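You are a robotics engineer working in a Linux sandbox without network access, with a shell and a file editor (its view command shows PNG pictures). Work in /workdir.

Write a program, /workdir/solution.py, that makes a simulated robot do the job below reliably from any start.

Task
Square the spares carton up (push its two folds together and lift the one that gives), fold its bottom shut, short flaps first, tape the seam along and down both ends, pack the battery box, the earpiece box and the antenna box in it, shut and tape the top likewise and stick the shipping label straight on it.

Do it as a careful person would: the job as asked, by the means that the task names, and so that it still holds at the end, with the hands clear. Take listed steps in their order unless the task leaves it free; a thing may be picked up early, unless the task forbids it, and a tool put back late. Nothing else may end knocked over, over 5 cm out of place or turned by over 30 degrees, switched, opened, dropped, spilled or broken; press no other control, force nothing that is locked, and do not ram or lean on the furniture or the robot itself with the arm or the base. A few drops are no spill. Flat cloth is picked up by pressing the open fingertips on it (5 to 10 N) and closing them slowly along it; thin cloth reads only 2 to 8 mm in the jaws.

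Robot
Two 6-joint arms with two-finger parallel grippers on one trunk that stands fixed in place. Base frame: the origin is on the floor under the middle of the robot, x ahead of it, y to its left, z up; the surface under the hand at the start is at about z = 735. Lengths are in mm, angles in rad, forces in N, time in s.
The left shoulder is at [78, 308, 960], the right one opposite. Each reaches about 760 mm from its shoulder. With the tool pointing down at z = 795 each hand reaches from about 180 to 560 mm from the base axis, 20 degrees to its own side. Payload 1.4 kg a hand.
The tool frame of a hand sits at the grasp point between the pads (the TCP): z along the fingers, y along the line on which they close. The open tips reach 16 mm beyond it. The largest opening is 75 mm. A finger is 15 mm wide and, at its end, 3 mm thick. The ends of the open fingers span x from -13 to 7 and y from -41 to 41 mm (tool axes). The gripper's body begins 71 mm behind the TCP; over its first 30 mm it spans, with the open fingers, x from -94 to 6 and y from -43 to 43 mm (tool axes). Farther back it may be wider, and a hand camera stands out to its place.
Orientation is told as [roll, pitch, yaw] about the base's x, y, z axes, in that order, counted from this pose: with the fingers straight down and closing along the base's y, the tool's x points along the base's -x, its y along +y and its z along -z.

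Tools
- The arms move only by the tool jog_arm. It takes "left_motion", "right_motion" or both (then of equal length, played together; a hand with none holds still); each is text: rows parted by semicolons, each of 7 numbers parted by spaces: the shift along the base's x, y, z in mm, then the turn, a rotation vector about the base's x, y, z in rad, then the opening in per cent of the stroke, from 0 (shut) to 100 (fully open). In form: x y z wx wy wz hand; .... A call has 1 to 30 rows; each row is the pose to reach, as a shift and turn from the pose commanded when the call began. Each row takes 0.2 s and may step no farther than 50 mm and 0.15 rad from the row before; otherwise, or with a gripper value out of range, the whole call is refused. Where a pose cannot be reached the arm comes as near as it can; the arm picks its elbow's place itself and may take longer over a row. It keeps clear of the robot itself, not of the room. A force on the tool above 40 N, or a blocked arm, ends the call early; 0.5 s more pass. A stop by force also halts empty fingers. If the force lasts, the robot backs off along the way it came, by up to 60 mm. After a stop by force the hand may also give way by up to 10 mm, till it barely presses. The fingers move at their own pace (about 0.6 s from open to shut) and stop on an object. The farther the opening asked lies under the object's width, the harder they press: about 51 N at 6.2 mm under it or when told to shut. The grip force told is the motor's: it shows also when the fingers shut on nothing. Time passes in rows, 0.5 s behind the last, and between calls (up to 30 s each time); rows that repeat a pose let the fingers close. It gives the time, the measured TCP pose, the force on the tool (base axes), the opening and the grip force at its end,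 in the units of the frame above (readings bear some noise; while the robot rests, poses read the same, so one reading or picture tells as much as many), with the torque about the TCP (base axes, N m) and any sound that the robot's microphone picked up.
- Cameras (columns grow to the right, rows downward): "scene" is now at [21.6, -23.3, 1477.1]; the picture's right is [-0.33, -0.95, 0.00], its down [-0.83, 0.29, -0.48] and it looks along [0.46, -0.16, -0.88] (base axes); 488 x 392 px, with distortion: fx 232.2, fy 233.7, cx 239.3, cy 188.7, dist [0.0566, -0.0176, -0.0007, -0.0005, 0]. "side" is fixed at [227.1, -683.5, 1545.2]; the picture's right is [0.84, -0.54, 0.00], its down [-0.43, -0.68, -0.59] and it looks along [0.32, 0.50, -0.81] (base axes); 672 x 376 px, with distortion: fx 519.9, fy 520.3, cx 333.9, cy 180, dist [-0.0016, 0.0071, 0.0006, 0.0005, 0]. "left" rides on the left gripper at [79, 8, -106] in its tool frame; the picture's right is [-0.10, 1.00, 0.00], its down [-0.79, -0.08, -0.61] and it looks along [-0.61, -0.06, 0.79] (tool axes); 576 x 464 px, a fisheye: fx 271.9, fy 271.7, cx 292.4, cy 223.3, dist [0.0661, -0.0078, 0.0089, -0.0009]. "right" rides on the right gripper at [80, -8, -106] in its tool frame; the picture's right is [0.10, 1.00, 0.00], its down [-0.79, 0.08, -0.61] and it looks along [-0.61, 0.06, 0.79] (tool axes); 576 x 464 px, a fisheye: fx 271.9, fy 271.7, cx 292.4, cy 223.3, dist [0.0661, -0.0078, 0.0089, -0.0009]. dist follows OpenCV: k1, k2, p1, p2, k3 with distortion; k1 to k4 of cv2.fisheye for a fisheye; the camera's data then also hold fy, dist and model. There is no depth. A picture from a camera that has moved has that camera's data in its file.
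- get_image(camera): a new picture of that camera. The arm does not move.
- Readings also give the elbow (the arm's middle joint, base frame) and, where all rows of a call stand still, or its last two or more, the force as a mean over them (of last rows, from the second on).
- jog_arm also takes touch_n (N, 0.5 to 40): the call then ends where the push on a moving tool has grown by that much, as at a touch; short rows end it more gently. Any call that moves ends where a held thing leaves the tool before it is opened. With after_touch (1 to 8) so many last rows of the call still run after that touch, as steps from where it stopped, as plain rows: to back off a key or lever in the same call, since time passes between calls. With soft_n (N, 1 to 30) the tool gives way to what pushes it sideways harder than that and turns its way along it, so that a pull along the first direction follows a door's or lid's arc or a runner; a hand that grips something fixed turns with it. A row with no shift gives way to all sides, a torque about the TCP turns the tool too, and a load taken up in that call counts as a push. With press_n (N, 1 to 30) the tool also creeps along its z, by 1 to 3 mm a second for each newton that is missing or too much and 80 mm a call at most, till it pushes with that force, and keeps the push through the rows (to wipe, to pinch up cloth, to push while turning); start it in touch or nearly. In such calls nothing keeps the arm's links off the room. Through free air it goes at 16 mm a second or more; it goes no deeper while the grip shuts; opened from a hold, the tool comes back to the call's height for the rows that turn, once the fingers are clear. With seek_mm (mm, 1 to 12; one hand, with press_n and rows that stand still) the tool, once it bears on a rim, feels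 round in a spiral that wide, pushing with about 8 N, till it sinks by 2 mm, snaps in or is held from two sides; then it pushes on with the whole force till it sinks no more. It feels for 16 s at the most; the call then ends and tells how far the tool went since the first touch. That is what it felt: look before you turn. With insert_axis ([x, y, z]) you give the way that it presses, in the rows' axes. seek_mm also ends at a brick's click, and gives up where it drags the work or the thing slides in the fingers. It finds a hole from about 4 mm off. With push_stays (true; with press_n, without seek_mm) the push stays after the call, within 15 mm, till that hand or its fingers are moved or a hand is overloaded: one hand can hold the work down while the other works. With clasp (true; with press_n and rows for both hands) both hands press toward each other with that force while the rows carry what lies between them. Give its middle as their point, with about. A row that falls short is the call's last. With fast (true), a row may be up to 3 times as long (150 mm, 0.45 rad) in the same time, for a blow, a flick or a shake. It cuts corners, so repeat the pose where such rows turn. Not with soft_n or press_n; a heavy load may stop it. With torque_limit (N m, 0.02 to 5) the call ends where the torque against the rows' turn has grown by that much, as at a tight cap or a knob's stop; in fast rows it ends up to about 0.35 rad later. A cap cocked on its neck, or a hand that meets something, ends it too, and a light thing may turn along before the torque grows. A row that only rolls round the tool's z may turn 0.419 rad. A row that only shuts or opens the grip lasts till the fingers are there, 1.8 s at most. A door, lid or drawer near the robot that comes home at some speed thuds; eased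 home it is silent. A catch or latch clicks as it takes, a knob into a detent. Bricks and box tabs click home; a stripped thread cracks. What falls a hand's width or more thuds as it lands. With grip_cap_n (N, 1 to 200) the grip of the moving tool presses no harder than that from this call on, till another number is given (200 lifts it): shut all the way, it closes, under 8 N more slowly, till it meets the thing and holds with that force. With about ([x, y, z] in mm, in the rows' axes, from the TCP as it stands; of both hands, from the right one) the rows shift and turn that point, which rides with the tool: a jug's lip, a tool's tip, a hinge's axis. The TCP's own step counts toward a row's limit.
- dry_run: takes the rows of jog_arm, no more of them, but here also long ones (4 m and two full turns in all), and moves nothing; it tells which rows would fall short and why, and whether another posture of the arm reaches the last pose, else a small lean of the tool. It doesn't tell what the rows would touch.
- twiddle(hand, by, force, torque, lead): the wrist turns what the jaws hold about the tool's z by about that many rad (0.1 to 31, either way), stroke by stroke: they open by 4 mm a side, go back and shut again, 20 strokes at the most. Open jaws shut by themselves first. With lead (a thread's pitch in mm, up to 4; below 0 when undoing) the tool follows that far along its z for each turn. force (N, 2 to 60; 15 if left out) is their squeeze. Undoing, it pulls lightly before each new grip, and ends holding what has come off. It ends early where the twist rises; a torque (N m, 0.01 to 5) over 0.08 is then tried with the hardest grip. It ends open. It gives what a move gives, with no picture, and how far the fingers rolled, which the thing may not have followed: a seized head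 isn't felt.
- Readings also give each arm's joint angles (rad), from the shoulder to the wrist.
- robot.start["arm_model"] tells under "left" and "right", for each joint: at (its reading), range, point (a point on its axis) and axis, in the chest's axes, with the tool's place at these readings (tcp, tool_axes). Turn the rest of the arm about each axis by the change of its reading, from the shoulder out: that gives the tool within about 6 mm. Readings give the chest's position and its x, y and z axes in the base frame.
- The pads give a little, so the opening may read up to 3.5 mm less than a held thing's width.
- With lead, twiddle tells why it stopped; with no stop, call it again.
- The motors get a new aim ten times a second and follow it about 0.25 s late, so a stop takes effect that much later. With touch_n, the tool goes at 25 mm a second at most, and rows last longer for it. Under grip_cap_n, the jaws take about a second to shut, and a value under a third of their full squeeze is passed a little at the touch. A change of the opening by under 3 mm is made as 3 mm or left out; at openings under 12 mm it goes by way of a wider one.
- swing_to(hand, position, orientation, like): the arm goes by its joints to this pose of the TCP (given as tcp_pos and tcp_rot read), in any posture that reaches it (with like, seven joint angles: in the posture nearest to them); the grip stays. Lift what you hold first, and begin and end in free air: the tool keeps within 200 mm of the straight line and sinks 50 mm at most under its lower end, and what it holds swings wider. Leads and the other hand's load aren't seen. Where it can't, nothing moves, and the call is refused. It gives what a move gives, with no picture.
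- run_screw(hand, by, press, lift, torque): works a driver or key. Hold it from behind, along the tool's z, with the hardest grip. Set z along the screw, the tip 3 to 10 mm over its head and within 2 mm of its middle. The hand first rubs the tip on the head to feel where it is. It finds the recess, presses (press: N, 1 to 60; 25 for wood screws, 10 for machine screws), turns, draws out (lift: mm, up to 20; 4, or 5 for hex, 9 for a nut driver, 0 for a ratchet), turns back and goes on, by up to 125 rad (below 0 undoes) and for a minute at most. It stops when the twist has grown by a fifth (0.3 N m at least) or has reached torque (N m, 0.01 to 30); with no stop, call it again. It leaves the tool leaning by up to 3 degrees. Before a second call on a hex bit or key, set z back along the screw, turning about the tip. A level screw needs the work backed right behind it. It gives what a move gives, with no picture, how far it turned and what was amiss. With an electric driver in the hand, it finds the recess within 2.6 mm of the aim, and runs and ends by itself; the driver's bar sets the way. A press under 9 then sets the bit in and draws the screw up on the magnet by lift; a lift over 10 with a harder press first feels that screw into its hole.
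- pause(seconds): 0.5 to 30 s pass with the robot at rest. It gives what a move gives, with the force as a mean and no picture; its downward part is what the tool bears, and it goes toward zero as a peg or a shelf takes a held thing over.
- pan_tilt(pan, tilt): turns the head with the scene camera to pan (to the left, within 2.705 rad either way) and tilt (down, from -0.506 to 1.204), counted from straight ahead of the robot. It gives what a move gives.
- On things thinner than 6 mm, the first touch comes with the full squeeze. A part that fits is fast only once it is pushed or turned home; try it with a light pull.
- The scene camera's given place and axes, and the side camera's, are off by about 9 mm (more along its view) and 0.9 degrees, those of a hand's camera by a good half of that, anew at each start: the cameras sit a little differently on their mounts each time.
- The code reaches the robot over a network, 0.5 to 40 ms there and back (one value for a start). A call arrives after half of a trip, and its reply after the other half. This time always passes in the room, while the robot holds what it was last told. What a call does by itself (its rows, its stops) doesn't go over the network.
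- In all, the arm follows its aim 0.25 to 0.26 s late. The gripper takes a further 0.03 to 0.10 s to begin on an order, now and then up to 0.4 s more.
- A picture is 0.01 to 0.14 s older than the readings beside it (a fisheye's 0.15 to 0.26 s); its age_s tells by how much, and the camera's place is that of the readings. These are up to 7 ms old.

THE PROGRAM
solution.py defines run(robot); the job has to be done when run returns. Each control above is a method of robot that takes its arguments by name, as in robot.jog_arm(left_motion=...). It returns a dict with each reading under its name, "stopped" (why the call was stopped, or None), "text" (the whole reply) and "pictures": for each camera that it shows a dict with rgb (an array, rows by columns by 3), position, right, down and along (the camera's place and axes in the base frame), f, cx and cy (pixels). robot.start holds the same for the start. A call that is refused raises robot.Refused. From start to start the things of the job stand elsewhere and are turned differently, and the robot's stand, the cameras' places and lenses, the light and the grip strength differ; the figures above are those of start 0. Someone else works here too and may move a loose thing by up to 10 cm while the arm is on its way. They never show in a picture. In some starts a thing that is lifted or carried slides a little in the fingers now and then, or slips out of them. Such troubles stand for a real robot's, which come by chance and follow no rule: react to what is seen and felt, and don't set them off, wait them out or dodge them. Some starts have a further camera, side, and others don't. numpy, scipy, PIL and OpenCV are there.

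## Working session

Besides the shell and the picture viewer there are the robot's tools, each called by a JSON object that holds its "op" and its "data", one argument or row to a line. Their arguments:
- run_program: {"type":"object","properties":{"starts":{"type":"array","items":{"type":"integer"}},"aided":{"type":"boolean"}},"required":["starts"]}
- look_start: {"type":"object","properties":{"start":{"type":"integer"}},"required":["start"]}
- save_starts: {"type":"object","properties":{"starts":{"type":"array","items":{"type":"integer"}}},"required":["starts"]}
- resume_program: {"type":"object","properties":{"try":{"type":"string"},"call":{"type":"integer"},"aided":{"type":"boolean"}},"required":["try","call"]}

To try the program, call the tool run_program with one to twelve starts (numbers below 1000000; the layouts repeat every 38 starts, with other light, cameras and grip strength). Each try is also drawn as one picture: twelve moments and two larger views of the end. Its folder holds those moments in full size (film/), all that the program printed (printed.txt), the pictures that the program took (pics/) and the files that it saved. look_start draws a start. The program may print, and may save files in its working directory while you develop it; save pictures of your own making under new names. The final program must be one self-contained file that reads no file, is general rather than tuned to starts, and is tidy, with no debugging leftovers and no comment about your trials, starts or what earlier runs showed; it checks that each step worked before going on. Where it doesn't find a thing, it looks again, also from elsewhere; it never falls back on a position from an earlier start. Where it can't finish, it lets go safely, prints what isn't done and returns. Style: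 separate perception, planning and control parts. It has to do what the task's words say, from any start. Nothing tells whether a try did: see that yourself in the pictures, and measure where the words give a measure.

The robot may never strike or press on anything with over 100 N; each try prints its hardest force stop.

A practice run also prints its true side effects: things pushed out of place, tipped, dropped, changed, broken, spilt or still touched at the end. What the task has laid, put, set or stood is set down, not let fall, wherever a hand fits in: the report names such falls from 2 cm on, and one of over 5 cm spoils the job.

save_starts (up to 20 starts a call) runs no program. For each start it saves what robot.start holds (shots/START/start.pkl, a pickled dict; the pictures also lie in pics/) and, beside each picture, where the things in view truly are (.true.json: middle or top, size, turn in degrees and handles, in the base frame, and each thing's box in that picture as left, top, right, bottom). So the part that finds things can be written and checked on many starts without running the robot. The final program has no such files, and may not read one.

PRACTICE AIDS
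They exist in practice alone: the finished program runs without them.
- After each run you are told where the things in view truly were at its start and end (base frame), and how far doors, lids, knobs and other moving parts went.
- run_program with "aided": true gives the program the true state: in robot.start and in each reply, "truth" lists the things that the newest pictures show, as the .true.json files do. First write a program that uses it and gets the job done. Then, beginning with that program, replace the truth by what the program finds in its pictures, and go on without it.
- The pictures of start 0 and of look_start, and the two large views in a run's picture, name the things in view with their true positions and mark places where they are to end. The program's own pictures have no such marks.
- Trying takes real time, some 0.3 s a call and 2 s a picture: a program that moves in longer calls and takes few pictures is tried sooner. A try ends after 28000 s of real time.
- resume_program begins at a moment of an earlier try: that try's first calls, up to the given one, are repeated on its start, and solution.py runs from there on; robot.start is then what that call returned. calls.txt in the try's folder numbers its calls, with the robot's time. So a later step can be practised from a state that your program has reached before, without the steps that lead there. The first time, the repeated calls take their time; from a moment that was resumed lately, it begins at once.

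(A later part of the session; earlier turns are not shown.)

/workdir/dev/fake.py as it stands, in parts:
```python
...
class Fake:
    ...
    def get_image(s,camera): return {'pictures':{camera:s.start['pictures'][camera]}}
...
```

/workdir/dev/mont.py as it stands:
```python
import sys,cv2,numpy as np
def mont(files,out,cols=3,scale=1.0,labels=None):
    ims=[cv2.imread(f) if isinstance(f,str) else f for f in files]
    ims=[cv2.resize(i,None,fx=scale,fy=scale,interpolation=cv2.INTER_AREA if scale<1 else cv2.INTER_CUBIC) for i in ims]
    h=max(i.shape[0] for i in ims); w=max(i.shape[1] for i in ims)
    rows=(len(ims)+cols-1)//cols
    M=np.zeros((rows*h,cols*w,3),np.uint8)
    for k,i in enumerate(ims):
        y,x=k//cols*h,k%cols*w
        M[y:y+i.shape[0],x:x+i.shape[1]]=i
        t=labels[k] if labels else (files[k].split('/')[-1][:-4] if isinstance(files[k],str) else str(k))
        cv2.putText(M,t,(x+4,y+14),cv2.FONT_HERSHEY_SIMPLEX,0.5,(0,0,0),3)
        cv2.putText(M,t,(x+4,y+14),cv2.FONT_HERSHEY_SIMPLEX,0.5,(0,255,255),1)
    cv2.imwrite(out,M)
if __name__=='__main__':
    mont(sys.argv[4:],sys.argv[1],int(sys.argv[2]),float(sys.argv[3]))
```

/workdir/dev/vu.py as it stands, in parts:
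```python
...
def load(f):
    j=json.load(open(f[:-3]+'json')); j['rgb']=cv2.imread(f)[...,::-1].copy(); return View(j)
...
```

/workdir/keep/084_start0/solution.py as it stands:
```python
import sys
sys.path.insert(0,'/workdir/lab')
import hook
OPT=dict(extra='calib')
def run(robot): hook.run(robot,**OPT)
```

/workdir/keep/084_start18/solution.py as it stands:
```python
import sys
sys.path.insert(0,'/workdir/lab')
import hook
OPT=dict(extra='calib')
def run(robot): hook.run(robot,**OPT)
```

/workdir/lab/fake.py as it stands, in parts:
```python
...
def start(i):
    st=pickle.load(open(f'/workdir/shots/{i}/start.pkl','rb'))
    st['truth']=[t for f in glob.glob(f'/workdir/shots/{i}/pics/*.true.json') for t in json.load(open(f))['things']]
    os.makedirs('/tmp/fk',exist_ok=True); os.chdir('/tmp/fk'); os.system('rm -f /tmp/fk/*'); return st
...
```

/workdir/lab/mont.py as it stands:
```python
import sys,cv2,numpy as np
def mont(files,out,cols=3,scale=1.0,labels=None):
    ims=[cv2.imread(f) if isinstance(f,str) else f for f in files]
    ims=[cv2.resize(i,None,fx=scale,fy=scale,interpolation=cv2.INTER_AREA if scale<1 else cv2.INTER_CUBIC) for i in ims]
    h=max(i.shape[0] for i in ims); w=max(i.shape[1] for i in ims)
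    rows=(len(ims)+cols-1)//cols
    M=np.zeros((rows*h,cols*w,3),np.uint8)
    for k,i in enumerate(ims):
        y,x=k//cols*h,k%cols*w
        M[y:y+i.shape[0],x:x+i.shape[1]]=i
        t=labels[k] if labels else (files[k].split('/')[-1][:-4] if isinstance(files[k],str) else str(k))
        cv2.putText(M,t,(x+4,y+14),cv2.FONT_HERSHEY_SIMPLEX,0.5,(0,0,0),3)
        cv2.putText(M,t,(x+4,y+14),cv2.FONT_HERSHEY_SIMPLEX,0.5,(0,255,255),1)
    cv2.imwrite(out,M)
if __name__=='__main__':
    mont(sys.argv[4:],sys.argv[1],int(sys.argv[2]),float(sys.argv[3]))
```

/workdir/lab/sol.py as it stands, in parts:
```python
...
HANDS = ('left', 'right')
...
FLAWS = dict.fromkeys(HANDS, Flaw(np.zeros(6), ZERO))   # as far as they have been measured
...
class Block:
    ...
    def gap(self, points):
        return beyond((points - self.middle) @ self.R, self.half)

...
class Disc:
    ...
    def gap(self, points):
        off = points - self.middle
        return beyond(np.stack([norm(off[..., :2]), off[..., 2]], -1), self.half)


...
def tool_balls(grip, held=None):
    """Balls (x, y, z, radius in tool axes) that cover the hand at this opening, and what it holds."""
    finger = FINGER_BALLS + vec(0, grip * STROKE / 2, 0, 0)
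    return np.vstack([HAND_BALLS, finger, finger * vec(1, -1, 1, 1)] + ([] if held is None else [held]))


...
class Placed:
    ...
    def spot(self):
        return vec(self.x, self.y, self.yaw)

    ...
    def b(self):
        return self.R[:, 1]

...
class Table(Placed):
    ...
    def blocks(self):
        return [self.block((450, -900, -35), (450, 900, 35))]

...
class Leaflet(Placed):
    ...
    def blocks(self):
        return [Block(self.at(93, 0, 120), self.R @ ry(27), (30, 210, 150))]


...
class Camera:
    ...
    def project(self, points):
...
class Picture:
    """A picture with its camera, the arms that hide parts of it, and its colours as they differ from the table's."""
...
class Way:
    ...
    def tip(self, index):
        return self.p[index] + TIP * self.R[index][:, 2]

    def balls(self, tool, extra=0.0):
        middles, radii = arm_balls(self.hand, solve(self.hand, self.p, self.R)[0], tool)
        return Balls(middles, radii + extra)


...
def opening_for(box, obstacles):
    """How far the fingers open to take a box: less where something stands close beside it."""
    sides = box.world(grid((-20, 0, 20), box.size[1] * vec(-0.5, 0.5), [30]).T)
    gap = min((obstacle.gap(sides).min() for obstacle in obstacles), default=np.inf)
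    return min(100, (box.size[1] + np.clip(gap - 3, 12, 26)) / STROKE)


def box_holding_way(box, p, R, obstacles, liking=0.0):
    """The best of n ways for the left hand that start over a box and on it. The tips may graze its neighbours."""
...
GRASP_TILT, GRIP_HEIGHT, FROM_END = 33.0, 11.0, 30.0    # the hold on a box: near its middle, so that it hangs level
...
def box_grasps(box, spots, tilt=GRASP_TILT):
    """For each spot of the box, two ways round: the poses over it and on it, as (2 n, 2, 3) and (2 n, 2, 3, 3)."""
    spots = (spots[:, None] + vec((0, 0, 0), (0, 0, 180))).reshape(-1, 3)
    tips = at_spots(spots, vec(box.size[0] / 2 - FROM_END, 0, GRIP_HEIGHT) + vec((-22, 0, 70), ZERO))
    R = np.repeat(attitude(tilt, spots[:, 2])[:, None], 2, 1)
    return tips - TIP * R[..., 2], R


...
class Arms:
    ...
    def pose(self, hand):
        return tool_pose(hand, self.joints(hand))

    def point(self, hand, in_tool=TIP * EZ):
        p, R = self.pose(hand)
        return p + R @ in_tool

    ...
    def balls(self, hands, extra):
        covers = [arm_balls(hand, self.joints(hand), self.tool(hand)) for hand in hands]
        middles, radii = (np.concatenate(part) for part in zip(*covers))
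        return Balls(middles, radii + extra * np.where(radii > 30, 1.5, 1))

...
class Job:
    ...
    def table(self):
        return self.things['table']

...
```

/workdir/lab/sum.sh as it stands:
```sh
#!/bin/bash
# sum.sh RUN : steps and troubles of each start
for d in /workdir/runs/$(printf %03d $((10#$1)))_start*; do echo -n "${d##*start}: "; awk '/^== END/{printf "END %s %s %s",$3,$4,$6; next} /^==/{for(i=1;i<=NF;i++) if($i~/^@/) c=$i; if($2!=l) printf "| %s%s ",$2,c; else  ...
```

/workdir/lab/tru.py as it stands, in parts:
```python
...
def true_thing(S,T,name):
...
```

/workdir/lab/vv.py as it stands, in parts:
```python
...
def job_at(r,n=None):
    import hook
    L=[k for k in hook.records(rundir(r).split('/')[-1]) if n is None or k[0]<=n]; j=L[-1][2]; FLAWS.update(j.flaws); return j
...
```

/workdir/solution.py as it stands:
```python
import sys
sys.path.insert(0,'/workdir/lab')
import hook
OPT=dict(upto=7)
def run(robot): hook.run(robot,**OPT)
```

{"op": "run_program", "data": {
  "starts": [5029,5034,5031,5030,5035],
  "aided": true
}}

```text
start 5029: the program ran to its end; ended at 765 s after 419 calls; force stops 0; side effects: none; picture: runs/138_start5029/film.png
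truly, at the start (base frame, mm): spares carton middle [488.0, -232.0, 737.0], turned -110.0 degrees; battery box middle [403.0, 66.0, 749.0], turned 146.0 degrees; spares carton inside top [446.0, -216.0, 823.0], turned -110.0 degrees; earpiece box middle [523.0, 9.0, 751.0], turned -160.0 degrees; antenna box middle [650.0, 102.0, 748.0], turned -4.0 degrees; shipping label middle [654.0, -9.0, 810.0], turned -105.0 degrees; spares carton front bottom flap middle [400.0, -199.0, 737.0], turned to 0.0 degrees (shut 90.0, open 0.0); spares carton left bottom flap middle [415.0, -168.0, 744.0], turned to 0.0 degrees (shut 90.0, open 0.0); spares carton back bottom flap middle [341.0, -359.0, 747.0], turned to 0.0 degrees (shut 90.0, open 0.0); spares carton right bottom flap middle [332.0, -393.0, 740.0], turned to -0.0 degrees (shut 90.0, open 0.0); spares carton left wall middle [500.0, -199.0, 744.0], turned to 2.0 degrees (shut 90.0, open 0.0); spares carton back wall middle [429.0, -391.0, 747.0], turned to 178.0 degrees (shut 90.0, open 0.0); spares carton right wall middle [416.0, -424.0, 740.0], turned to 2.0 degrees (shut 90.0, open 0.0); spares carton left top flap middle [584.0, -230.0, 744.0], turned to 0.0 degrees (shut 90.0, open 0.0); spares carton front top flap middle [576.0, -264.0, 737.0], turned to 0.0 degrees (shut 90.0, open 0.0); spares carton back top flap middle [517.0, -424.0, 747.0], turned to 0.0 degrees (shut 90.0, open 0.0)
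truly, at the end (base frame, mm): spares carton middle [504.0, -68.0, 787.0], turned -64.0 degrees; battery box middle [380.0, -143.0, 755.0], turned 115.0 degrees; spares carton inside top [427.0, -107.0, 743.0], turned -64.0 degrees; earpiece box middle [487.0, -97.0, 757.0], turned 118.0 degrees; antenna box middle [427.0, -112.0, 755.0], turned -64.0 degrees; shipping label middle [654.0, -9.0, 810.0], turned -105.0 degrees; spares carton back top flap middle [350.0, -147.0, 881.0], turned to 1.1 degrees (shut 90.0, open 0.0); spares carton left top flap middle [373.0, 0.0, 877.0], turned to 1.4 degrees (shut 90.0, open 0.0); spares carton right top flap middle [481.0, -217.0, 877.0], turned to -0.0 degrees (shut 90.0, open 0.0); spares carton back wall middle [350.0, -147.0, 787.0], turned to 90.8 degrees (shut 90.0, open 0.0); spares carton front top flap middle [504.0, -68.0, 881.0], turned to 0.7 degrees (shut 90.0, open 0.0); spares carton left wall middle [373.0, 1.0, 787.0], turned to 89.2 degrees (shut 90.0, open 0.0); spares carton back bottom flap middle [388.0, -128.0, 737.0], turned to 90.1 degrees (shut 90.0, open 0.0); spares carton right wall middle [481.0, -217.0, 787.0], turned to 89.2 degrees (shut 90.0, open 0.0); spares carton left bottom flap middle [392.0, -37.0, 741.0], turned to 89.8 degrees (shut 90.0, open 0.0); spares carton right bottom flap middle [462.0, -178.0, 741.0], turned to 89.8 degrees (shut 90.0, open 0.0)
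truly, parts that move: spares carton front bottom flap turns from 90 (shut) to 0 (open) degrees: 0 at the start, -0.3 to 90.3 on the way, 90.1 at the end; spares carton left bottom flap turns from 90 (shut) to 0 (open) degrees: 0 at the start, 0 to 145.2 on the way, 89.8 at the end; spares carton back bottom flap turns from 90 (shut) to 0 (open) degrees: 0 at the start, -10.6 to 90.3 on the way, 90.1 at the end; spares carton right bottom flap turns from 90 (shut) to 0 (open) degrees: -0 at the start, -0 to 145.3 on the way, 89.8 at the end; spares carton left wall turns from 90 (shut) to 0 (open) degrees: 2 at the start, 2 to 135 on the way, 89.2 at the end; spares carton back wall turns from 90 (shut) to 0 (open) degrees: 178 at the start, 45 to 178 on the way, 90.8 at the end; spares carton right wall turns from 90 (shut) to 0 (open) degrees: 2 at the start, 2 to 135 on the way, 89.2 at the end; spares carton left top flap turns from 90 (shut) to 0 (open) degrees: 0 at the start, 0 to 2.6 on the way, 1.4 at the end

start 5034: the program ran to its end; ended at 943 s after 544 calls; force stops 0; side effects: none; picture: runs/138_start5034/film.png
truly, at the start (base frame, mm): spares carton middle [515.0, -261.0, 737.0], turned -92.0 degrees; battery box middle [454.0, -61.0, 749.0], turned -18.0 degrees; spares carton inside top [471.0, -259.0, 823.0], turned -92.0 degrees; earpiece box middle [604.0, -65.0, 751.0], turned -56.0 degrees; antenna box middle [442.0, 84.0, 748.0], turned 110.0 degrees; shipping label middle [718.0, 52.0, 810.0], turned -73.0 degrees; spares carton front bottom flap middle [421.0, -258.0, 737.0], turned to 0.0 degrees (shut 90.0, open 0.0); spares carton left bottom flap middle [426.0, -223.0, 744.0], turned to 0.0 degrees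 (shut 90.0, open 0.0); spares carton back bottom flap middle [417.0, -428.0, 747.0], turned to 0.0 degrees (shut 90.0, open 0.0); spares carton left wall middle [516.0, -226.0, 744.0], turned to 2.0 degrees (shut 90.0, open 0.0); spares carton back wall middle [510.0, -430.0, 747.0], turned to 178.0 degrees (shut 90.0, open 0.0); spares carton left top flap middle [606.0, -228.0, 744.0], turned to 0.0 degrees (shut 90.0, open 0.0); spares carton front top flap middle [609.0, -263.0, 737.0], turned to 0.0 degrees (shut 90.0, open 0.0); spares carton back top flap middle [604.0, -433.0, 747.0], turned to 0.0 degrees (shut 90.0, open 0.0)
truly, at the end (base frame, mm): spares carton middle [500.0, 8.0, 787.0], turned -53.0 degrees; battery box middle [392.0, -85.0, 755.0], turned -59.0 degrees; spares carton inside top [430.0, -44.0, 743.0], turned -53.0 degrees; earpiece box middle [476.0, -11.0, 756.0], turned -48.0 degrees; antenna box middle [425.0, -42.0, 755.0], turned 129.0 degrees; shipping label middle [718.0, 52.0, 810.0], turned -73.0 degrees; spares carton front top flap middle [499.0, 7.0, 881.0], turned to 1.3 degrees (shut 90.0, open 0.0); spares carton left top flap middle [357.0, 53.0, 877.0], turned to 0.5 degrees (shut 90.0, open 0.0); spares carton back top flap middle [361.0, -95.0, 881.0], turned to 1.1 degrees (shut 90.0, open 0.0); spares carton right top flap middle [503.0, -141.0, 877.0], turned to 0.0 degrees (shut 90.0, open 0.0); spares carton left wall middle [357.0, 53.0, 787.0], turned to 90.5 degrees (shut 90.0, open 0.0); spares carton back wall middle [360.0, -95.0, 787.0], turned to 89.5 degrees (shut 90.0, open 0.0); spares carton front bottom flap middle [465.0, -18.0, 737.0], turned to 90.1 degrees (shut 90.0, open 0.0); spares carton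 left bottom flap middle [382.0, 19.0, 741.0], turned to 89.8 degrees (shut 90.0, open 0.0); spares carton right wall middle [503.0, -141.0, 787.0], turned to 90.5 degrees (shut 90.0, open 0.0); spares carton back bottom flap middle [394.0, -69.0, 737.0], turned to 90.1 degrees (shut 90.0, open 0.0)
truly, parts that move: spares carton front bottom flap turns from 90 (shut) to 0 (open) degrees: 0 at the start, -0.4 to 90.3 on the way, 90.1 at the end; spares carton left bottom flap turns from 90 (shut) to 0 (open) degrees: 0 at the start, 0 to 141.5 on the way, 89.8 at the end; spares carton back bottom flap turns from 90 (shut) to 0 (open) degrees: 0 at the start, -11.1 to 90.3 on the way, 90.1 at the end; spares carton left wall turns from 90 (shut) to 0 (open) degrees: 2 at the start, 2 to 135 on the way, 90.5 at the end; spares carton back wall turns from 90 (shut) to 0 (open) degrees: 178 at the start, 45 to 178 on the way, 89.5 at the end; spares carton left top flap turns from 90 (shut) to 0 (open) degrees: 0 at the start, 0 to 0.6 on the way, 0.5 at the end; spares carton front top flap turns from 90 (shut) to 0 (open) degrees: 0 at the start, -2.4 to 1.9 on the way, 1.3 at the end; spares carton back top flap turns from 90 (shut) to 0 (open) degrees: 0 at the start, -0.4 to 5.9 on the way, 1.1 at the end

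start 5031: the program ran to its end; ended at 817 s after 435 calls; force stops 0; side effects: none; picture: runs/138_start5031/film.png
truly, at the start (base frame, mm): spares carton middle [408.0, -106.0, 737.0], turned -5.0 degrees; battery box middle [398.0, 149.0, 749.0], turned -104.0 degrees; spares carton inside top [404.0, -151.0, 823.0], turned -5.0 degrees; earpiece box middle [457.0, 266.0, 751.0], turned 28.0 degrees; antenna box middle [347.0, 302.0, 748.0], turned 59.0 degrees; shipping label middle [592.0, 280.0, 810.0], turned -105.0 degrees; spares carton left wall middle [373.0, -103.0, 744.0], turned to 2.0 degrees (shut 90.0, open 0.0); spares carton left top flap middle [380.0, -14.0, 744.0], turned to 0.0 degrees (shut 90.0, open 0.0); spares carton left bottom flap middle [365.0, -193.0, 744.0], turned to 0.0 degrees (shut 90.0, open 0.0); spares carton front top flap middle [416.0, -13.0, 737.0], turned to 0.0 degrees (shut 90.0, open 0.0); spares carton front bottom flap middle [400.0, -200.0, 737.0], turned to 0.0 degrees (shut 90.0, open 0.0); spares carton back wall middle [577.0, -120.0, 747.0], turned to 178.0 degrees (shut 90.0, open 0.0); spares carton back top flap middle [585.0, -27.0, 747.0], turned to 0.0 degrees (shut 90.0, open 0.0); label feeder middle [617.0, 274.0, 772.0], turned -105.0 degrees; spares carton back bottom flap middle [569.0, -214.0, 747.0], turned to 0.0 degrees (shut 90.0, open 0.0); spares carton right bottom flap middle [605.0, -213.0, 740.0], turned to -0.0 degrees (shut 90.0, open 0.0)
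truly, at the end (base frame, mm): spares carton middle [484.0, -56.0, 787.0], turned -63.0 degrees; battery box middle [359.0, -129.0, 755.0], turned -65.0 degrees; spares carton inside top [406.0, -95.0, 743.0], turned -63.0 degrees; earpiece box middle [467.0, -85.0, 757.0], turned -61.0 degrees; antenna box middle [399.0, -96.0, 755.0], turned -61.0 degrees; shipping label middle [592.0, 280.0, 810.0], turned -105.0 degrees; spares carton back top flap middle [329.0, -132.0, 881.0], turned to 1.2 degrees (shut 90.0, open 0.0); spares carton left top flap middle [350.0, 15.0, 877.0], turned to -0.5 degrees (shut 90.0, open 0.0); spares carton front top flap middle [483.0, -56.0, 881.0], turned to 0.9 degrees (shut 90.0, open 0.0); spares carton right top flap middle [461.0, -203.0, 877.0], turned to 0.0 degrees (shut 90.0, open 0.0); spares carton back wall middle [328.0, -132.0, 787.0], turned to 89.2 degrees (shut 90.0, open 0.0); spares carton left wall middle [350.0, 14.0, 787.0], turned to 90.8 degrees (shut 90.0, open 0.0); spares carton back bottom flap middle [366.0, -113.0, 737.0], turned to 90.1 degrees (shut 90.0, open 0.0); spares carton right wall middle [461.0, -203.0, 787.0], turned to 90.8 degrees (shut 90.0, open 0.0); spares carton left bottom flap middle [369.0, -24.0, 740.0], turned to 89.8 degrees (shut 90.0, open 0.0); spares carton right bottom flap middle [442.0, -164.0, 740.0], turned to 89.8 degrees (shut 90.0, open 0.0)
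truly, parts that move: spares carton left wall turns from 90 (shut) to 0 (open) degrees: 2 at the start, 2 to 135 on the way, 90.8 at the end; spares carton left top flap turns from 90 (shut) to 0 (open) degrees: 0 at the start, -0.5 to 5.1 on the way, -0.5 at the end; spares carton left bottom flap turns from 90 (shut) to 0 (open) degrees: 0 at the start, 0 to 145.7 on the way, 89.8 at the end; spares carton front top flap turns from 90 (shut) to 0 (open) degrees: 0 at the start, -1.8 to 3.5 on the way, 0.9 at the end; spares carton front bottom flap turns from 90 (shut) to 0 (open) degrees: 0 at the start, -0.6 to 90.3 on the way, 90.1 at the end; spares carton back wall turns from 90 (shut) to 0 (open) degrees: 178 at the start, 45 to 178 on the way, 89.2 at the end; spares carton back top flap turns from 90 (shut) to 0 (open) degrees: 0 at the start, -2.1 to 3.1 on the way, 1.2 at the end; spares carton back bottom flap turns from 90 (shut) to 0 (open) degrees: 0 at the start, -9.4 to 90.3 on the way, 90.1 at the end

start 5030: the program ran to its end; ended at 731 s after 412 calls; force stops 0; side effects: none; picture: runs/138_start5030/film.png
truly, at the start (base frame, mm): spares carton middle [450.0, -95.0, 737.0], turned -90.0 degrees; battery box middle [361.0, 78.0, 749.0], turned -26.0 degrees; spares carton inside top [405.0, -95.0, 823.0], turned -90.0 degrees; earpiece box middle [301.0, 179.0, 751.0], turned 46.0 degrees; antenna box middle [401.0, 253.0, 748.0], turned -83.0 degrees; shipping label middle [600.0, 150.0, 810.0], turned -90.0 degrees; spares carton left bottom flap middle [360.0, -60.0, 744.0], turned to 0.0 degrees (shut 90.0, open 0.0); spares carton front bottom flap middle [356.0, -95.0, 737.0], turned to 0.0 degrees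 (shut 90.0, open 0.0); spares carton left wall middle [450.0, -60.0, 744.0], turned to 2.0 degrees (shut 90.0, open 0.0); spares carton back bottom flap middle [356.0, -265.0, 747.0], turned to 0.0 degrees (shut 90.0, open 0.0); spares carton right bottom flap middle [360.0, -300.0, 740.0], turned to -0.0 degrees (shut 90.0, open 0.0); spares carton back wall middle [450.0, -265.0, 747.0], turned to 178.0 degrees (shut 90.0, open 0.0); spares carton left top flap middle [540.0, -60.0, 744.0], turned to 0.0 degrees (shut 90.0, open 0.0); spares carton front top flap middle [544.0, -95.0, 737.0], turned to 0.0 degrees (shut 90.0, open 0.0); spares carton right wall middle [450.0, -300.0, 740.0], turned to 2.0 degrees (shut 90.0, open 0.0); label feeder middle [626.0, 150.0, 772.0], turned -90.0 degrees
truly, at the end (base frame, mm): spares carton middle [505.0, -53.0, 787.0], turned -61.0 degrees; battery box middle [384.0, -135.0, 755.0], turned -61.0 degrees; spares carton inside top [429.0, -95.0, 743.0], turned -61.0 degrees; earpiece box middle [493.0, -87.0, 757.0], turned -61.0 degrees; antenna box middle [425.0, -94.0, 755.0], turned -59.0 degrees; shipping label middle [600.0, 150.0, 810.0], turned -90.0 degrees; spares carton back top flap middle [356.0, -140.0, 881.0], turned to 1.3 degrees (shut 90.0, open 0.0); spares carton right top flap middle [489.0, -203.0, 877.0], turned to 0.0 degrees (shut 90.0, open 0.0); spares carton front top flap middle [505.0, -53.0, 881.0], turned to 0.3 degrees (shut 90.0, open 0.0); spares carton left top flap middle [371.0, 9.0, 877.0], turned to 1.2 degrees (shut 90.0, open 0.0); spares carton back wall middle [355.0, -141.0, 787.0], turned to 91.6 degrees (shut 90.0, open 0.0); spares carton right wall middle [489.0,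 -203.0, 787.0], turned to 88.4 degrees (shut 90.0, open 0.0); spares carton left wall middle [371.0, 10.0, 787.0], turned to 88.4 degrees (shut 90.0, open 0.0); spares carton back bottom flap middle [393.0, -120.0, 737.0], turned to 90.1 degrees (shut 90.0, open 0.0); spares carton right bottom flap middle [467.0, -166.0, 741.0], turned to 89.8 degrees (shut 90.0, open 0.0); spares carton front bottom flap middle [467.0, -74.0, 737.0], turned to 90.1 degrees (shut 90.0, open 0.0)
truly, parts that move: spares carton left bottom flap turns from 90 (shut) to 0 (open) degrees: 0 at the start, 0 to 144.2 on the way, 89.8 at the end; spares carton front bottom flap turns from 90 (shut) to 0 (open) degrees: 0 at the start, -0.2 to 90.3 on the way, 90.1 at the end; spares carton left wall turns from 90 (shut) to 0 (open) degrees: 2 at the start, 2 to 135 on the way, 88.4 at the end; spares carton back bottom flap turns from 90 (shut) to 0 (open) degrees: 0 at the start, -9.3 to 90.3 on the way, 90.1 at the end; spares carton right bottom flap turns from 90 (shut) to 0 (open) degrees: -0 at the start, -0 to 145.2 on the way, 89.8 at the end; spares carton back wall turns from 90 (shut) to 0 (open) degrees: 178 at the start, 45 to 178 on the way, 91.6 at the end; spares carton left top flap turns from 90 (shut) to 0 (open) degrees: 0 at the start, 0 to 1.2 on the way, 1.2 at the end; spares carton front top flap turns from 90 (shut) to 0 (open) degrees: 0 at the start, -2.2 to 1.8 on the way, 0.3 at the end
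#85 Trouble: the earpiece box is not between the fingers.

start 5035: the program ran to its end; ended at 746 s after 402 calls; force stops 0; side effects: none; picture: runs/138_start5035/film.png
truly, at the start (base frame, mm): spares carton middle [421.0, -137.0, 737.0], turned -84.0 degrees; battery box middle [276.0, 40.0, 749.0], turned -165.0 degrees; spares carton inside top [376.0, -142.0, 823.0], turned -84.0 degrees; earpiece box middle [465.0, 57.0, 751.0], turned 20.0 degrees; antenna box middle [415.0, 178.0, 748.0], turned -32.0 degrees; shipping label middle [576.0, 100.0, 810.0], turned -69.0 degrees; spares carton front bottom flap middle [327.0, -148.0, 737.0], turned to 0.0 degrees (shut 90.0, open 0.0); spares carton left bottom flap middle [327.0, -112.0, 744.0], turned to 0.0 degrees (shut 90.0, open 0.0); spares carton left wall middle [417.0, -102.0, 744.0], turned to 2.0 degrees (shut 90.0, open 0.0); spares carton back bottom flap middle [346.0, -316.0, 747.0], turned to 0.0 degrees (shut 90.0, open 0.0); spares carton back wall middle [439.0, -306.0, 747.0], turned to 178.0 degrees (shut 90.0, open 0.0); spares carton right bottom flap middle [353.0, -351.0, 740.0], turned to -0.0 degrees (shut 90.0, open 0.0); spares carton right wall middle [443.0, -341.0, 740.0], turned to 2.0 degrees (shut 90.0, open 0.0); spares carton front top flap middle [514.0, -127.0, 737.0], turned to 0.0 degrees (shut 90.0, open 0.0); spares carton left top flap middle [506.0, -93.0, 744.0], turned to 0.0 degrees (shut 90.0, open 0.0); spares carton back top flap middle [532.0, -296.0, 747.0], turned to 0.0 degrees (shut 90.0, open 0.0)
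truly, at the end (base frame, mm): spares carton middle [509.0, -62.0, 787.0], turned -63.0 degrees; battery box middle [384.0, -138.0, 755.0], turned -63.0 degrees; spares carton inside top [432.0, -101.0, 743.0], turned -63.0 degrees; earpiece box middle [491.0, -86.0, 757.0], turned -63.0 degrees; antenna box middle [428.0, -104.0, 755.0], turned -60.0 degrees; shipping label middle [576.0, 100.0, 810.0], turned -69.0 degrees; spares carton front top flap middle [509.0, -62.0, 881.0], turned to -0.9 degrees (shut 90.0, open 0.0); spares carton left top flap middle [377.0, 6.0, 877.0], turned to 0.8 degrees (shut 90.0, open 0.0); spares carton back top flap middle [356.0, -142.0, 881.0], turned to 1.2 degrees (shut 90.0, open 0.0); spares carton right top flap middle [487.0, -211.0, 877.0], turned to -0.0 degrees (shut 90.0, open 0.0); spares carton left wall middle [376.0, 6.0, 787.0], turned to 89.3 degrees (shut 90.0, open 0.0); spares carton back wall middle [355.0, -143.0, 787.0], turned to 90.7 degrees (shut 90.0, open 0.0); spares carton front bottom flap middle [470.0, -81.0, 737.0], turned to 90.1 degrees (shut 90.0, open 0.0); spares carton left bottom flap middle [397.0, -32.0, 741.0], turned to 89.8 degrees (shut 90.0, open 0.0); spares carton right wall middle [487.0, -211.0, 787.0], turned to 89.3 degrees (shut 90.0, open 0.0); spares carton back bottom flap middle [394.0, -123.0, 737.0], turned to 90.1 degrees (shut 90.0, open 0.0)
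truly, parts that move: spares carton front bottom flap turns from 90 (shut) to 0 (open) degrees: 0 at the start, -0.3 to 90.3 on the way, 90.1 at the end; spares carton left bottom flap turns from 90 (shut) to 0 (open) degrees: 0 at the start, -1.5 to 146.8 on the way, 89.8 at the end; spares carton left wall turns from 90 (shut) to 0 (open) degrees: 2 at the start, 2 to 135 on the way, 89.3 at the end; spares carton back bottom flap turns from 90 (shut) to 0 (open) degrees: 0 at the start, -9.2 to 90.3 on the way, 90.1 at the end; spares carton back wall turns from 90 (shut) to 0 (open) degrees: 178 at the start, 45 to 178 on the way, 90.7 at the end; spares carton right bottom flap turns from 90 (shut) to 0 (open) degrees: -0 at the start, -0 to 142.9 on the way, 89.8 at the end; spares carton right wall turns from 90 (shut) to 0 (open) degrees: 2 at the start, 2 to 135 on the way, 89.3 at the end; spares carton front top flap turns from 90 (shut) to 0 (open) degrees: 0 at the start, -2.1 to 1.5 on the way, -0.9 at the end
```

```bash
cd /workdir && head -c 1500 runs/137_start5031/calls.txt; echo; wc runs/137_start5031/calls.txt runs/137_start5034/calls.txt runs/137_start5029/calls.txt; ls runs/137_start5031/pics | grep png | tr '\n' ' ' | cut -c1-2500; echo; cat tmp/peek.py; lab/sum.sh 138
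```

```text
1 3.2 s jog_arm
2 3.9 s swing_to
3 5.4 s jog_arm
4 6.1 s swing_to
5 7.2 s pan_tilt
6 7.3 s get_image
7 8.7 s pan_tilt
8 8.7 s get_image
9 10.0 s pan_tilt
10 10.0 s get_image
11 10.1 s get_image
12 10.1 s get_image
13 10.5 s get_image
14 10.5 s get_image
15 13.4 s jog_arm
16 13.4 s get_image
17 15.1 s jog_arm
18 15.1 s get_image
19 16.7 s jog_arm
20 16.7 s get_image
21 18.4 s jog_arm
22 18.4 s get_image
23 21.6 s jog_arm
24 21.6 s get_image
25 22.9 s jog_arm
26 22.9 s get_image
27 24.9 s jog_arm
28 24.9 s get_image
29 27.8 s jog_arm
30 27.8 s get_image
31 29.7 s jog_arm
32 29.7 s get_image
33 31.1 s jog_arm
34 31.1 s get_image
35 34.8 s jog_arm
36 34.8 s get_image
37 38.0 s jog_arm
38 38.0 s get_image
39 40.7 s jog_arm
40 40.7 s get_image
41 43.2 s jog_arm
42 43.2 s get_image
43 44.4 s jog_arm
44 44.4 s get_image
45 45.9 s jog_arm
46 45.9 s get_image
47 48.4 s jog_arm
48 48.5 s get_image
49 53.4 s jog_arm
50 53.4 s get_image
51 56.5 s jog_arm
52 56.5 s get_image
53 58.9 s jog_arm
54 58.9 s get_image
55 61.0 s jog_arm
56 61.0 s get_image
57 63.8 s jog_arm
58 63.8 s get_image
59 66.7 s jog_arm
60 66.7 s get_image
61 69.8 s jog_arm
62 69.8 s get_image
63 69.9 s get_image
64 72.1 s get_image
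65 72.3 s get_image
66 72.5 s get_image
67 72.7 s get_image
68 74.7 s jog_arm
69 74.7 s get_image
70 76.0 s jog_arm
71 77.9 s jog_arm
72 79.0 s jog_arm
73 81.0 s jog_arm
74 82.3 s jog_arm
75 85.4 s jog_arm
76 87.1 s jog_arm
77 87.1 s get_image
78 87.2 s get_image
79 87.3 s get_image
80 87.5 s 
  652  2608 13283 runs/137_start5031/calls.txt
  894  3576 18737 runs/137_start5034/calls.txt
  480  1920  9815 runs/137_start5029/calls.txt
 2026  8104 41835 total
000_left.png 000_right.png 000_scene.png 000_side.png 007_scene.png 009_scene.png 011_scene.png 012_scene.png 013_scene.png 014_scene.png 015_scene.png 017_left.png 019_left.png 022_left.png 024_left.png 026_left.png 029_left.png 031_left.png 033_left.png 036_left.png 038_left.png 041_scene.png 043_scene.png 045_right.png 048_right.png 050_right.png 052_right.png 055_right.png 057_right.png 060_right.png 062_right.png 064_right.png 067_right.png 069_scene.png 071_scene.png 072_scene.png 073_scene.png 074_scene.png 075_scene.png 076_scene.png 078_right.png 088_scene.png 089_scene.png 090_scene.png 091_scene.png 092_scene.png 095_left.png 104_scene.png 105_scene.png 106_scene.png 107_scene.png 111_scene.png 123_scene.png 124_scene.png 125_scene.png 126_scene.png 130_scene.png 141_scene.png 142_scene.png 143_scene.png 144_scene.png 148_scene.png 159_scene.png 160_scene.png 161_scene.png 162_scene.png 165_scene.png 197_scene.png 198_scene.png 207_scene.png 208_scene.png 220_scene.png 232_scene.png 240_scene.png 251_scene.png 262_scene.png 263_scene.png 264_scene.png 266_right.png 272_scene.png 277_scene.png 278_scene.png 282_scene.png 284_scene.png 286_scene.png 288_scene.png 291_scene.png 296_scene.png 320_scene.png 321_scene.png 323_right.png 325_scene.png 326_scene.png 329_scene.png 339_scene.png 340_scene.png 369_scene.png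 370_scene.png 371_scene.png 372_scene.png 373_scene.png 374_scene.png 376_left.png 381_scene.png 382_scene.png 391_left.png 393_scene.png 394_scene.png 395_scene.png 397_left.png 404_scene.png 405_scene.png 406_scene.png 408_left.png 415_scene.png 416_scene.png 417_scene.png 419_left.png 426_scene.png 427_scene.png 428_scene.png 430_left.png 437_scene.png 438_scene.png 439_scene.png 441_left.png 448_scene.png 449_scene.png 450_scene.png 452_left.png 459_scene.png 460_scene.png 461_scene.png 463_left.png 470_scene.png 471_scene.png 472_scene.png 474_left.png 479_scene.png 480_scene.png 505_left.png 507_scene.png 508_scene.png 510_left.png 515_scene.png 516_scene.png 525_left.png 527_scene.png 537_scene.png 547_scene.png 555_scene.png 563_scene.png 573_scene.png 583_scene.png 584_scene.png 585_scene.png 587_right.png 593_scene.png 598_scene.png 599_scene.png 603_scene.png 605_scene.png 607_scene.png 611_scene.png 616_scene.png 640_scene.png 641_scene.png 643_right.png 645_scene.png 646_scene.png 647_scene.png 665_scene.png 666_scene.png 675_scene.png 677_right.png 685_scene.png 

import pickle
def run(robot):
    out=[{k:v for k,v in robot.start.items() if k!='pictures'}]
    for c in ('scene','side','right'):
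        try: r=robot.get_image(camera=c)
        except robot.Refused: continue
        out.append({k:v for k,v in r.items() if k!='pictures'})
    pickle.dump(out,open('st.pkl','wb'))
    print({k:v for k,v in robot.start.items() if k.startswith('right_')})
5029: @0 | 1@66 @75 | 2@77 @87 @98 @109 @124 @140 @174 | 3@177 @184 | 4@186 @195 @205 @213 @223 @233 | 5@235 @290 | 6@295 @308 @337 | 7@341 @362 @398 @418 END @418 t762 real768
5030: @0 | 1@66 @75 | 2@77 [the earpiece box is not between the fingers.] @89 @99 @110 @125 @159 | 3@162 @169 | 4@171 @180 @190 @198 @208 @218 | 5@220 @283 | 6@288 @301 @330 | 7@334 @355 @391 @411 END @411 t728 real746
5031: @0 | 1@66 @75 | 2@77 @87 @102 @118 @134 @168 @191 | 3@194 @201 | 4@203 @212 @222 @230 @240 @250 | 5@252 @306 | 6@311 @324 @353 | 7@357 @378 @414 @434 END @434 t814 real805
5034: @0 | 1@66 @74 @85 @97 | 2@99 @109 @127 @138 @149 @164 @198 | 3@201 @208 | 4@210 @219 @229 @237 @245 @255 @265 | 5@267 @278 @334 | 6@339 @352 @381 | 7@385 @438 @507 @543 END @543 t940 real914
5035: @0 | 1@66 @75 | 2@77 @87 @98 @113 @147 | 3@150 @157 | 4@159 @168 @176 @187 @195 @205 @215 | 5@217 @273 | 6@278 @291 @320 | 7@324 @345 @381 @401 END @401 t743 real750
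```

```bash
cd /workdir && export OMP_NUM_THREADS=1 PYTHONPATH=$PYTHONPATH:lab:tmp && cd runs/137_start5031/pics && python3 ../../../lab/mont.py /workdir/tmp/m.png 3 0.85 393_scene.png 397_left.png 408_left.png 419_left.png 463_left.png 474_left.png; sed -n 378,400p ../calls.txt | tr '\n' ';'
```

```text
378 671.4 s jog_arm;379 672.4 s jog_arm;380 673.7 s jog_arm;381 675.2 s jog_arm;382 676.9 s jog_arm;383 676.9 s get_image;384 677.0 s get_image;385 677.2 s get_image;386 679.3 s jog_arm;387 679.3 s get_image;388 681.6 s jog_arm;389 687.3 s jog_arm;390 688.0 s jog_arm;391 689.3 s jog_arm;392 690.8 s jog_arm;393 692.6 s jog_arm;394 692.6 s get_image;395 692.7 s get_image;396 692.9 s get_image;397 695.2 s jog_arm;398 695.2 s get_image;399 697.6 s jog_arm;400 703.2 s jog_arm;
```

View /workdir/tmp/m.png

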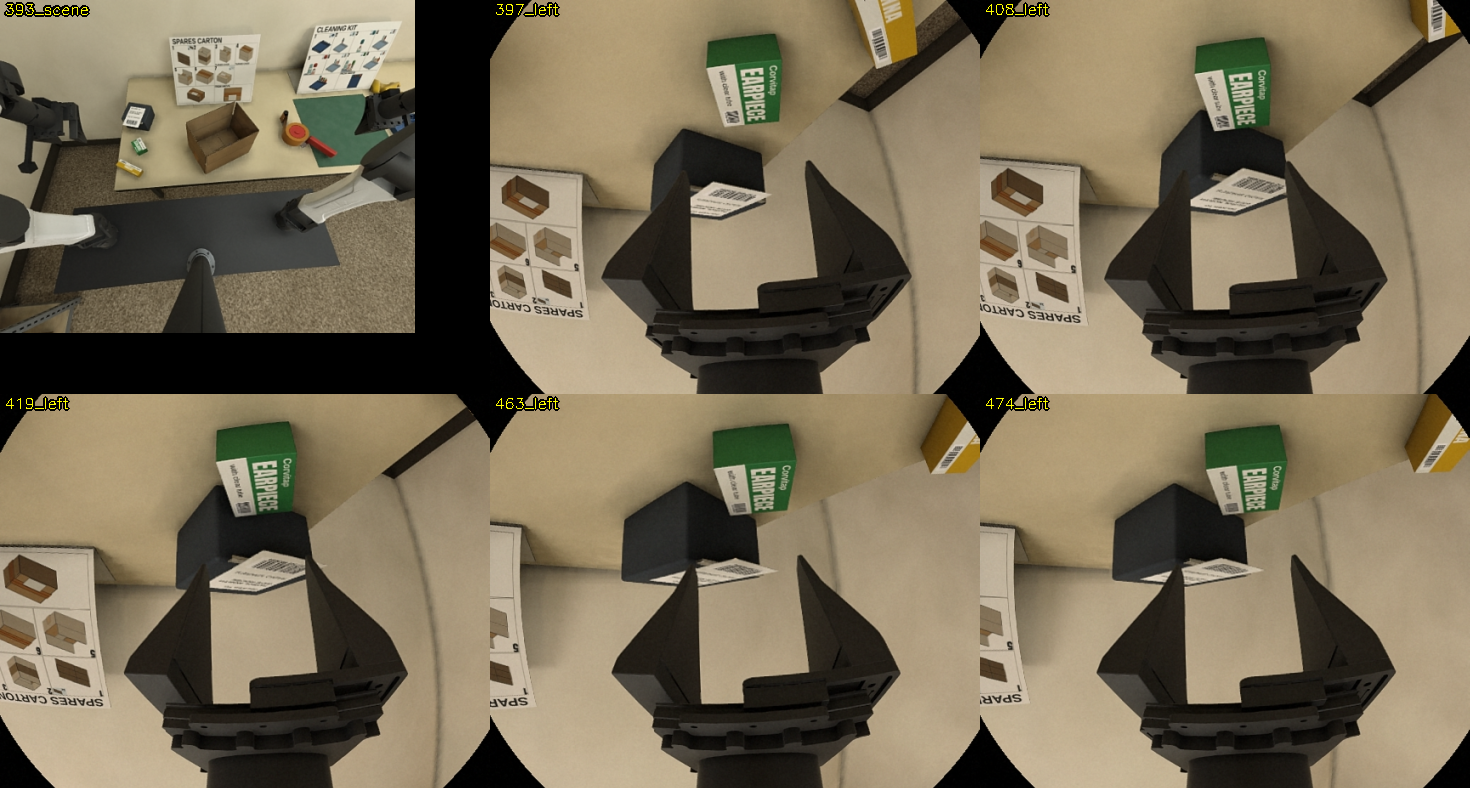

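```bash
cd /workdir && cat > tmp/peek_l.py <<'E'
import pickle
def run(robot):
    out=[{k:v for k,v in robot.start.items() if k!='pictures'}]
    for c in ('scene','side','left'):
        try: r=robot.get_image(camera=c)
        except robot.Refused: continue
        out.append({k:v for k,v in r.items() if k!='pictures'})
    pickle.dump(out,open('st.pkl','wb'))
    print({k:v for k,v in robot.start.items() if k.startswith('left_')})
E
cp tmp/peek_l.py solution.py
```

```text
(no output)
```

{"op": "resume_program", "data": {
  "try": "137_start5031",
  "call": 389,
  "aided": true
}}

```text
start 5031: the program ran to its end; ended at 687 s after 3 calls; force stops 0; side effects: ship label feed is still touched; ship earpiece is still touched; picture: runs/139_start5031/film.png
truly, at the start (base frame, mm): spares carton middle [408.0, -106.0, 737.0], turned -5.0 degrees; battery box middle [398.0, 149.0, 749.0], turned -104.0 degrees; spares carton inside top [404.0, -151.0, 823.0], turned -5.0 degrees; earpiece box middle [457.0, 266.0, 751.0], turned 28.0 degrees; antenna box middle [347.0, 302.0, 748.0], turned 59.0 degrees; shipping label middle [592.0, 280.0, 810.0], turned -105.0 degrees; spares carton left wall middle [373.0, -103.0, 744.0], turned to 2.0 degrees (shut 90.0, open 0.0); spares carton left top flap middle [380.0, -14.0, 744.0], turned to 0.0 degrees (shut 90.0, open 0.0); spares carton left bottom flap middle [365.0, -193.0, 744.0], turned to 0.0 degrees (shut 90.0, open 0.0); spares carton front top flap middle [416.0, -13.0, 737.0], turned to 0.0 degrees (shut 90.0, open 0.0); spares carton front bottom flap middle [400.0, -200.0, 737.0], turned to 0.0 degrees (shut 90.0, open 0.0); spares carton back wall middle [577.0,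 -120.0, 747.0], turned to 178.0 degrees (shut 90.0, open 0.0); spares carton back top flap middle [585.0, -27.0, 747.0], turned to 0.0 degrees (shut 90.0, open 0.0); label feeder middle [617.0, 274.0, 772.0], turned -105.0 degrees; spares carton back bottom flap middle [569.0, -214.0, 747.0], turned to 0.0 degrees (shut 90.0, open 0.0); spares carton right bottom flap middle [605.0, -213.0, 740.0], turned to -0.0 degrees (shut 90.0, open 0.0)
truly, at the end (base frame, mm): spares carton middle [501.0, -85.0, 787.0], turned -67.0 degrees; spares carton inside top [422.0, -120.0, 743.0], turned -67.0 degrees; earpiece box middle [510.0, 236.0, 751.0], turned 54.0 degrees; antenna box middle [347.0, 302.0, 748.0], turned 59.0 degrees; shipping label middle [595.0, 282.0, 810.0], turned -105.0 degrees; label feeder middle [620.0, 275.0, 772.0], turned -105.0 degrees; red tape gun middle [435.0, -536.0, 765.0], turned 40.0 degrees; spares carton left wall middle [373.0, -9.0, 787.0], turned to 89.3 degrees (shut 90.0, open 0.0); spares carton left top flap middle [373.0, -10.0, 877.0], turned to 1.0 degrees (shut 90.0, open 0.0); spares carton left bottom flap middle [391.0, -48.0, 741.0], turned to 89.9 degrees (shut 90.0, open 0.0); spares carton front top flap middle [501.0, -86.0, 881.0], turned to 0.8 degrees (shut 90.0, open 0.0); spares carton front bottom flap middle [462.0, -103.0, 737.0], turned to 90.2 degrees (shut 90.0, open 0.0); spares carton right top flap middle [471.0, -232.0, 877.0], turned to 0.0 degrees (shut 90.0, open 0.0); spares carton back bottom flap middle [382.0, -139.0, 737.0], turned to 90.2 degrees (shut 90.0, open 0.0); spares carton back top flap middle [343.0, -156.0, 881.0], turned to 0.5 degrees (shut 90.0, open 0.0); spares carton right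 wall middle [470.0, -233.0, 787.0], turned to 89.3 degrees (shut 90.0, open 0.0)
truly, parts that move: spares carton left wall turns from 90 (shut) to 0 (open) degrees: 2 at the start, 2 to 135 on the way, 89.3 at the end; spares carton left top flap turns from 90 (shut) to 0 (open) degrees: 0 at the start, 0 to 1.3 on the way, 1 at the end; spares carton left bottom flap turns from 90 (shut) to 0 (open) degrees: 0 at the start, 0 to 146.4 on the way, 89.9 at the end; spares carton front top flap turns from 90 (shut) to 0 (open) degrees: 0 at the start, -0.7 to 3.6 on the way, 0.8 at the end; spares carton front bottom flap turns from 90 (shut) to 0 (open) degrees: 0 at the start, -0.8 to 90.3 on the way, 90.2 at the end; spares carton back wall turns from 90 (shut) to 0 (open) degrees: 178 at the start, 45 to 178 on the way, 90.7 at the end; spares carton back top flap turns from 90 (shut) to 0 (open) degrees: 0 at the start, -2.8 to 6.6 on the way, 0.5 at the end; spares carton back bottom flap turns from 90 (shut) to 0 (open) degrees: 0 at the start, -12.5 to 90.3 on the way, 90.2 at the end
{'left_tcp_pos': [540.5, 229.9, 777.0], 'left_tcp_rot': [-0.157, -0.728, 0.536], 'left_wrist_force': [-2.8, -2.3, 4.9], 'left_mean force': [-4.41, -1.72, 8.18], 'left_torque': [0.05, -0.16, 0.0], 'left_width': 0.0, 'left_grip_force': 33.8, 'left_joint angles': [0.213, 0.681, 0.0, 1.915, -0.126, 1.911, 0.569], 'left_elbow': [242.0, 261.0, 1164.9]}
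```

```bash
cd /workdir && export OMP_NUM_THREADS=1 PYTHONPATH=$PYTHONPATH:lab:tmp && ls runs/139_start5031/pics runs/139_start5031/film; grep -n "class Feeder" -A22 src/things.py; grep -n "HAND_BALLS\|HAND_CAMERA\|def tool_balls" -A3 src/geometry.py | head -60; python3 lab/mont.py tmp/m.png 2 1.2 runs/139_start5031/pics/*[0-9]_side.png runs/139_start5031/pics/*_left.png
```

```text
runs/139_start5031/film:
00_0s.png
01_23s.png
02_59s.png
03_85s.png
04_116s.png
05_149s.png
06_208s.png
07_298s.png
08_373s.png
09_472s.png
10_650s.png
11_687s.png

runs/139_start5031/pics:
438_scene.json
438_scene.png
439_side.json
439_side.png
440_left.json
440_left.png
114:class Feeder(Placed):
115-    """The label feeder, placed by the middle of the label that it offers at its end toward -a."""
116-
117-    def blocks(self):
118-        return [self.block((26, 0, 37.5), (59, 60, 37.5)), self.block((-45, 0, 75), (12, LABEL_WIDE / 2, 2))]
119-
120-    def faces(self):
121-        """Its body, without the label's free end."""
122-        return self.blocks()[0].faces()
123-
124-
125-@dataclass(frozen=True)
126-class Label(Placed):
127-    z: float = FEEDER_TOP
128-
129-    def faces(self):
130-        corner = vec(-LABEL_LONG / 2, -LABEL_WIDE / 2, self.z - TABLE)
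131-        return self.world(sheet(corner, LABEL_LONG * EX, LABEL_WIDE * EY))[None]
132-
133-    def blocks(self):
134-        return [self.block((0, 0, self.z - TABLE), (LABEL_LONG / 2, LABEL_WIDE / 2, 1))]
135-
136-
32:HAND_CAMERA = np.array([79.0, 0.0, -106.0])             # in tool axes
33-STROKE = 0.75                                           # mm of opening for one per cent
34-
35-
--
251:HAND_BALLS = vec((-44, 0, -200, 42), (-44, 0, -150, 42), (-66, 0, -92, 42), (-26, 0, -92, 42),
252-                 (79, 0, -106, 20), (35, 0, -125, 14))
253-FINGER_BALLS = vec((-3, 2, 9, 8), (-8, 5, -8, 13), (-18, 9, -32, 20), (-34, 12, -58, 26), (-7, 17, -62, 16),
254-                   (-78, 10, -63, 17))
--
258:def tool_balls(grip, held=None):
259-    """Balls (x, y, z, radius in tool axes) that cover the hand at this opening, and what it holds."""
260-    finger = FINGER_BALLS + vec(0, grip * STROKE / 2, 0, 0)
261:    return np.vstack([HAND_BALLS, finger, finger * vec(1, -1, 1, 1)] + ([] if held is None else [held]))
262-
263-
264-def arm_balls(hand, joints, tool):
```

```bash
cd /workdir && export OMP_NUM_THREADS=1 PYTHONPATH=$PYTHONPATH:lab:tmp && cat > tmp/a1.py <<'E'
from vv import *
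st=pickle.load(open('runs/139_start5031/st.pkl','rb'))
j=job_at('138/5031')
print(FLAWS['left'].angles*57.3,FLAWS['left'].shift)
A=j.arms; A.state=st[0]
p,R=A.pose('left'); print(p,R[:,2],A.point('left'))
T={t['name']:t for t in st[1]['truth']}
fe=true_thing(S,T,'feeder'); print(fe,j.things['feeder'])
box=true_thing(S,T,'earpiece box'); print(box)
tool=tool_balls(0); m=p+tool[:,:3]@R.T
print(np.c_[tool,np.min([b.gap(m) for b in fe.blocks()],0)-tool[:,3]])
obs=fe.blocks()+j.table.blocks()
for more in (0,6,-5,12):
    w=box_holding_way(box,*box_grasps(box,box.spot[None],GRASP_TILT+more),obs); print(more,w.score,w.p[1],w.tip(1))
    tool=tool_balls(opening_for(box,obs)); m=w.p[1]+tool[:,:3]@w.R[1].T
    print(np.min([b.gap(m) for b in fe.blocks()],0)-tool[:,3])
ims=[]
for f in ('439_side','438_scene','440_left'):
    im=cv2.imread(f'runs/139_start5031/pics/{f}.png'); d=json.load(open(f'runs/139_start5031/pics/{f}.json')); d['rgb']=im[...,::-1].copy()
    P=Picture(d,A.balls(HANDS,13),None)
    if 'left' not in f:
        c=P.camera.project(p).astype(int); r=70 if 'side' in f else 45
        im=cv2.resize(im[max(c[1]-r,0):c[1]+r,max(c[0]-r,0):c[0]+r],(464,464),interpolation=cv2.INTER_CUBIC)
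    ims.append(im)
cv2.imwrite('tmp/m.png',np.hstack(ims))
E
python3 tmp/a1.py
```

```text
[-0.1 -0.5  0.1  1.8 -1.   2.2] [ 13.8  -3.  -12.3]
[548.4 231.6 765.3] [ 0.6  0.2 -0.7] [558.4 235.1 753.3]
Feeder(x=595.0, y=282.0, yaw=-15.0) Feeder(x=592.5977144468958, y=280.68399874272586, yaw=-14.776175851206787)
Box(x=510.0, y=236.0, yaw=54.0, name='earpiece box', floor=735.0)
[[ -44.     0.  -200.    42.   121.5]
 [ -44.     0.  -150.    42.    73.1]
 [ -66.     0.   -92.    42.    26.9]
 [ -26.     0.   -92.    42.    16.5]
 [  79.     0.  -106.    20.   109.1]
 [  35.     0.  -125.    14.    96.2]
 [  -3.     2.     9.     8.   -13.7]
 [  -8.     5.    -8.    13.   -11. ]
 [ -18.     9.   -32.    20.    -7.9]
 [ -34.    12.   -58.    26.    -0.2]
 [  -7.    17.   -62.    16.    17.4]
 [ -78.    10.   -63.    17.    34.4]
 [  -3.    -2.     9.     8.   -10.5]
 [  -8.    -5.    -8.    13.    -9.3]
 [ -18.    -9.   -32.    20.    -9.2]
 [ -34.   -12.   -58.    26.     0.8]
 [  -7.   -17.   -62.    16.    23.3]
 [ -78.   -10.   -63.    17.    37.6]]
0 0.22316835303900576 [507.8 233.  759.4] [512.9 240.  746. ]
[131.2  82.5  25.5  31.1 130.6 115.6  58.7  49.7  37.5  34.8  64.5  42.7   7.6   8.    6.5   6.7  37.5  27.7]
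6 0.43422963659579733 [507.  231.9 758.4] [512.9 240.  746. ]
[136.4  87.6  31.4  36.9 135.9 122.3  59.   51.5  41.3  40.   70.   46.8   8.4  10.5  11.5  13.   44.   29.9]
-5 0.05531555051581331 [508.5 234.  760.1] [512.9 240.  746. ]
[127.4  78.5  21.2  26.2 125.2 110.1  58.4  48.3  34.6  30.8  59.9  38.6   7.    5.9   2.3   1.7  32.1  25.4]
12 0.5391236159323274 [506.3 230.9 757.3] [512.9 240.  746. ]
[142.1  93.3  37.9  43.  139.8 128.9  59.2  53.5  45.3  45.6  75.5  50.9   9.2  12.9  16.3  19.6  50.4  33. ]
```

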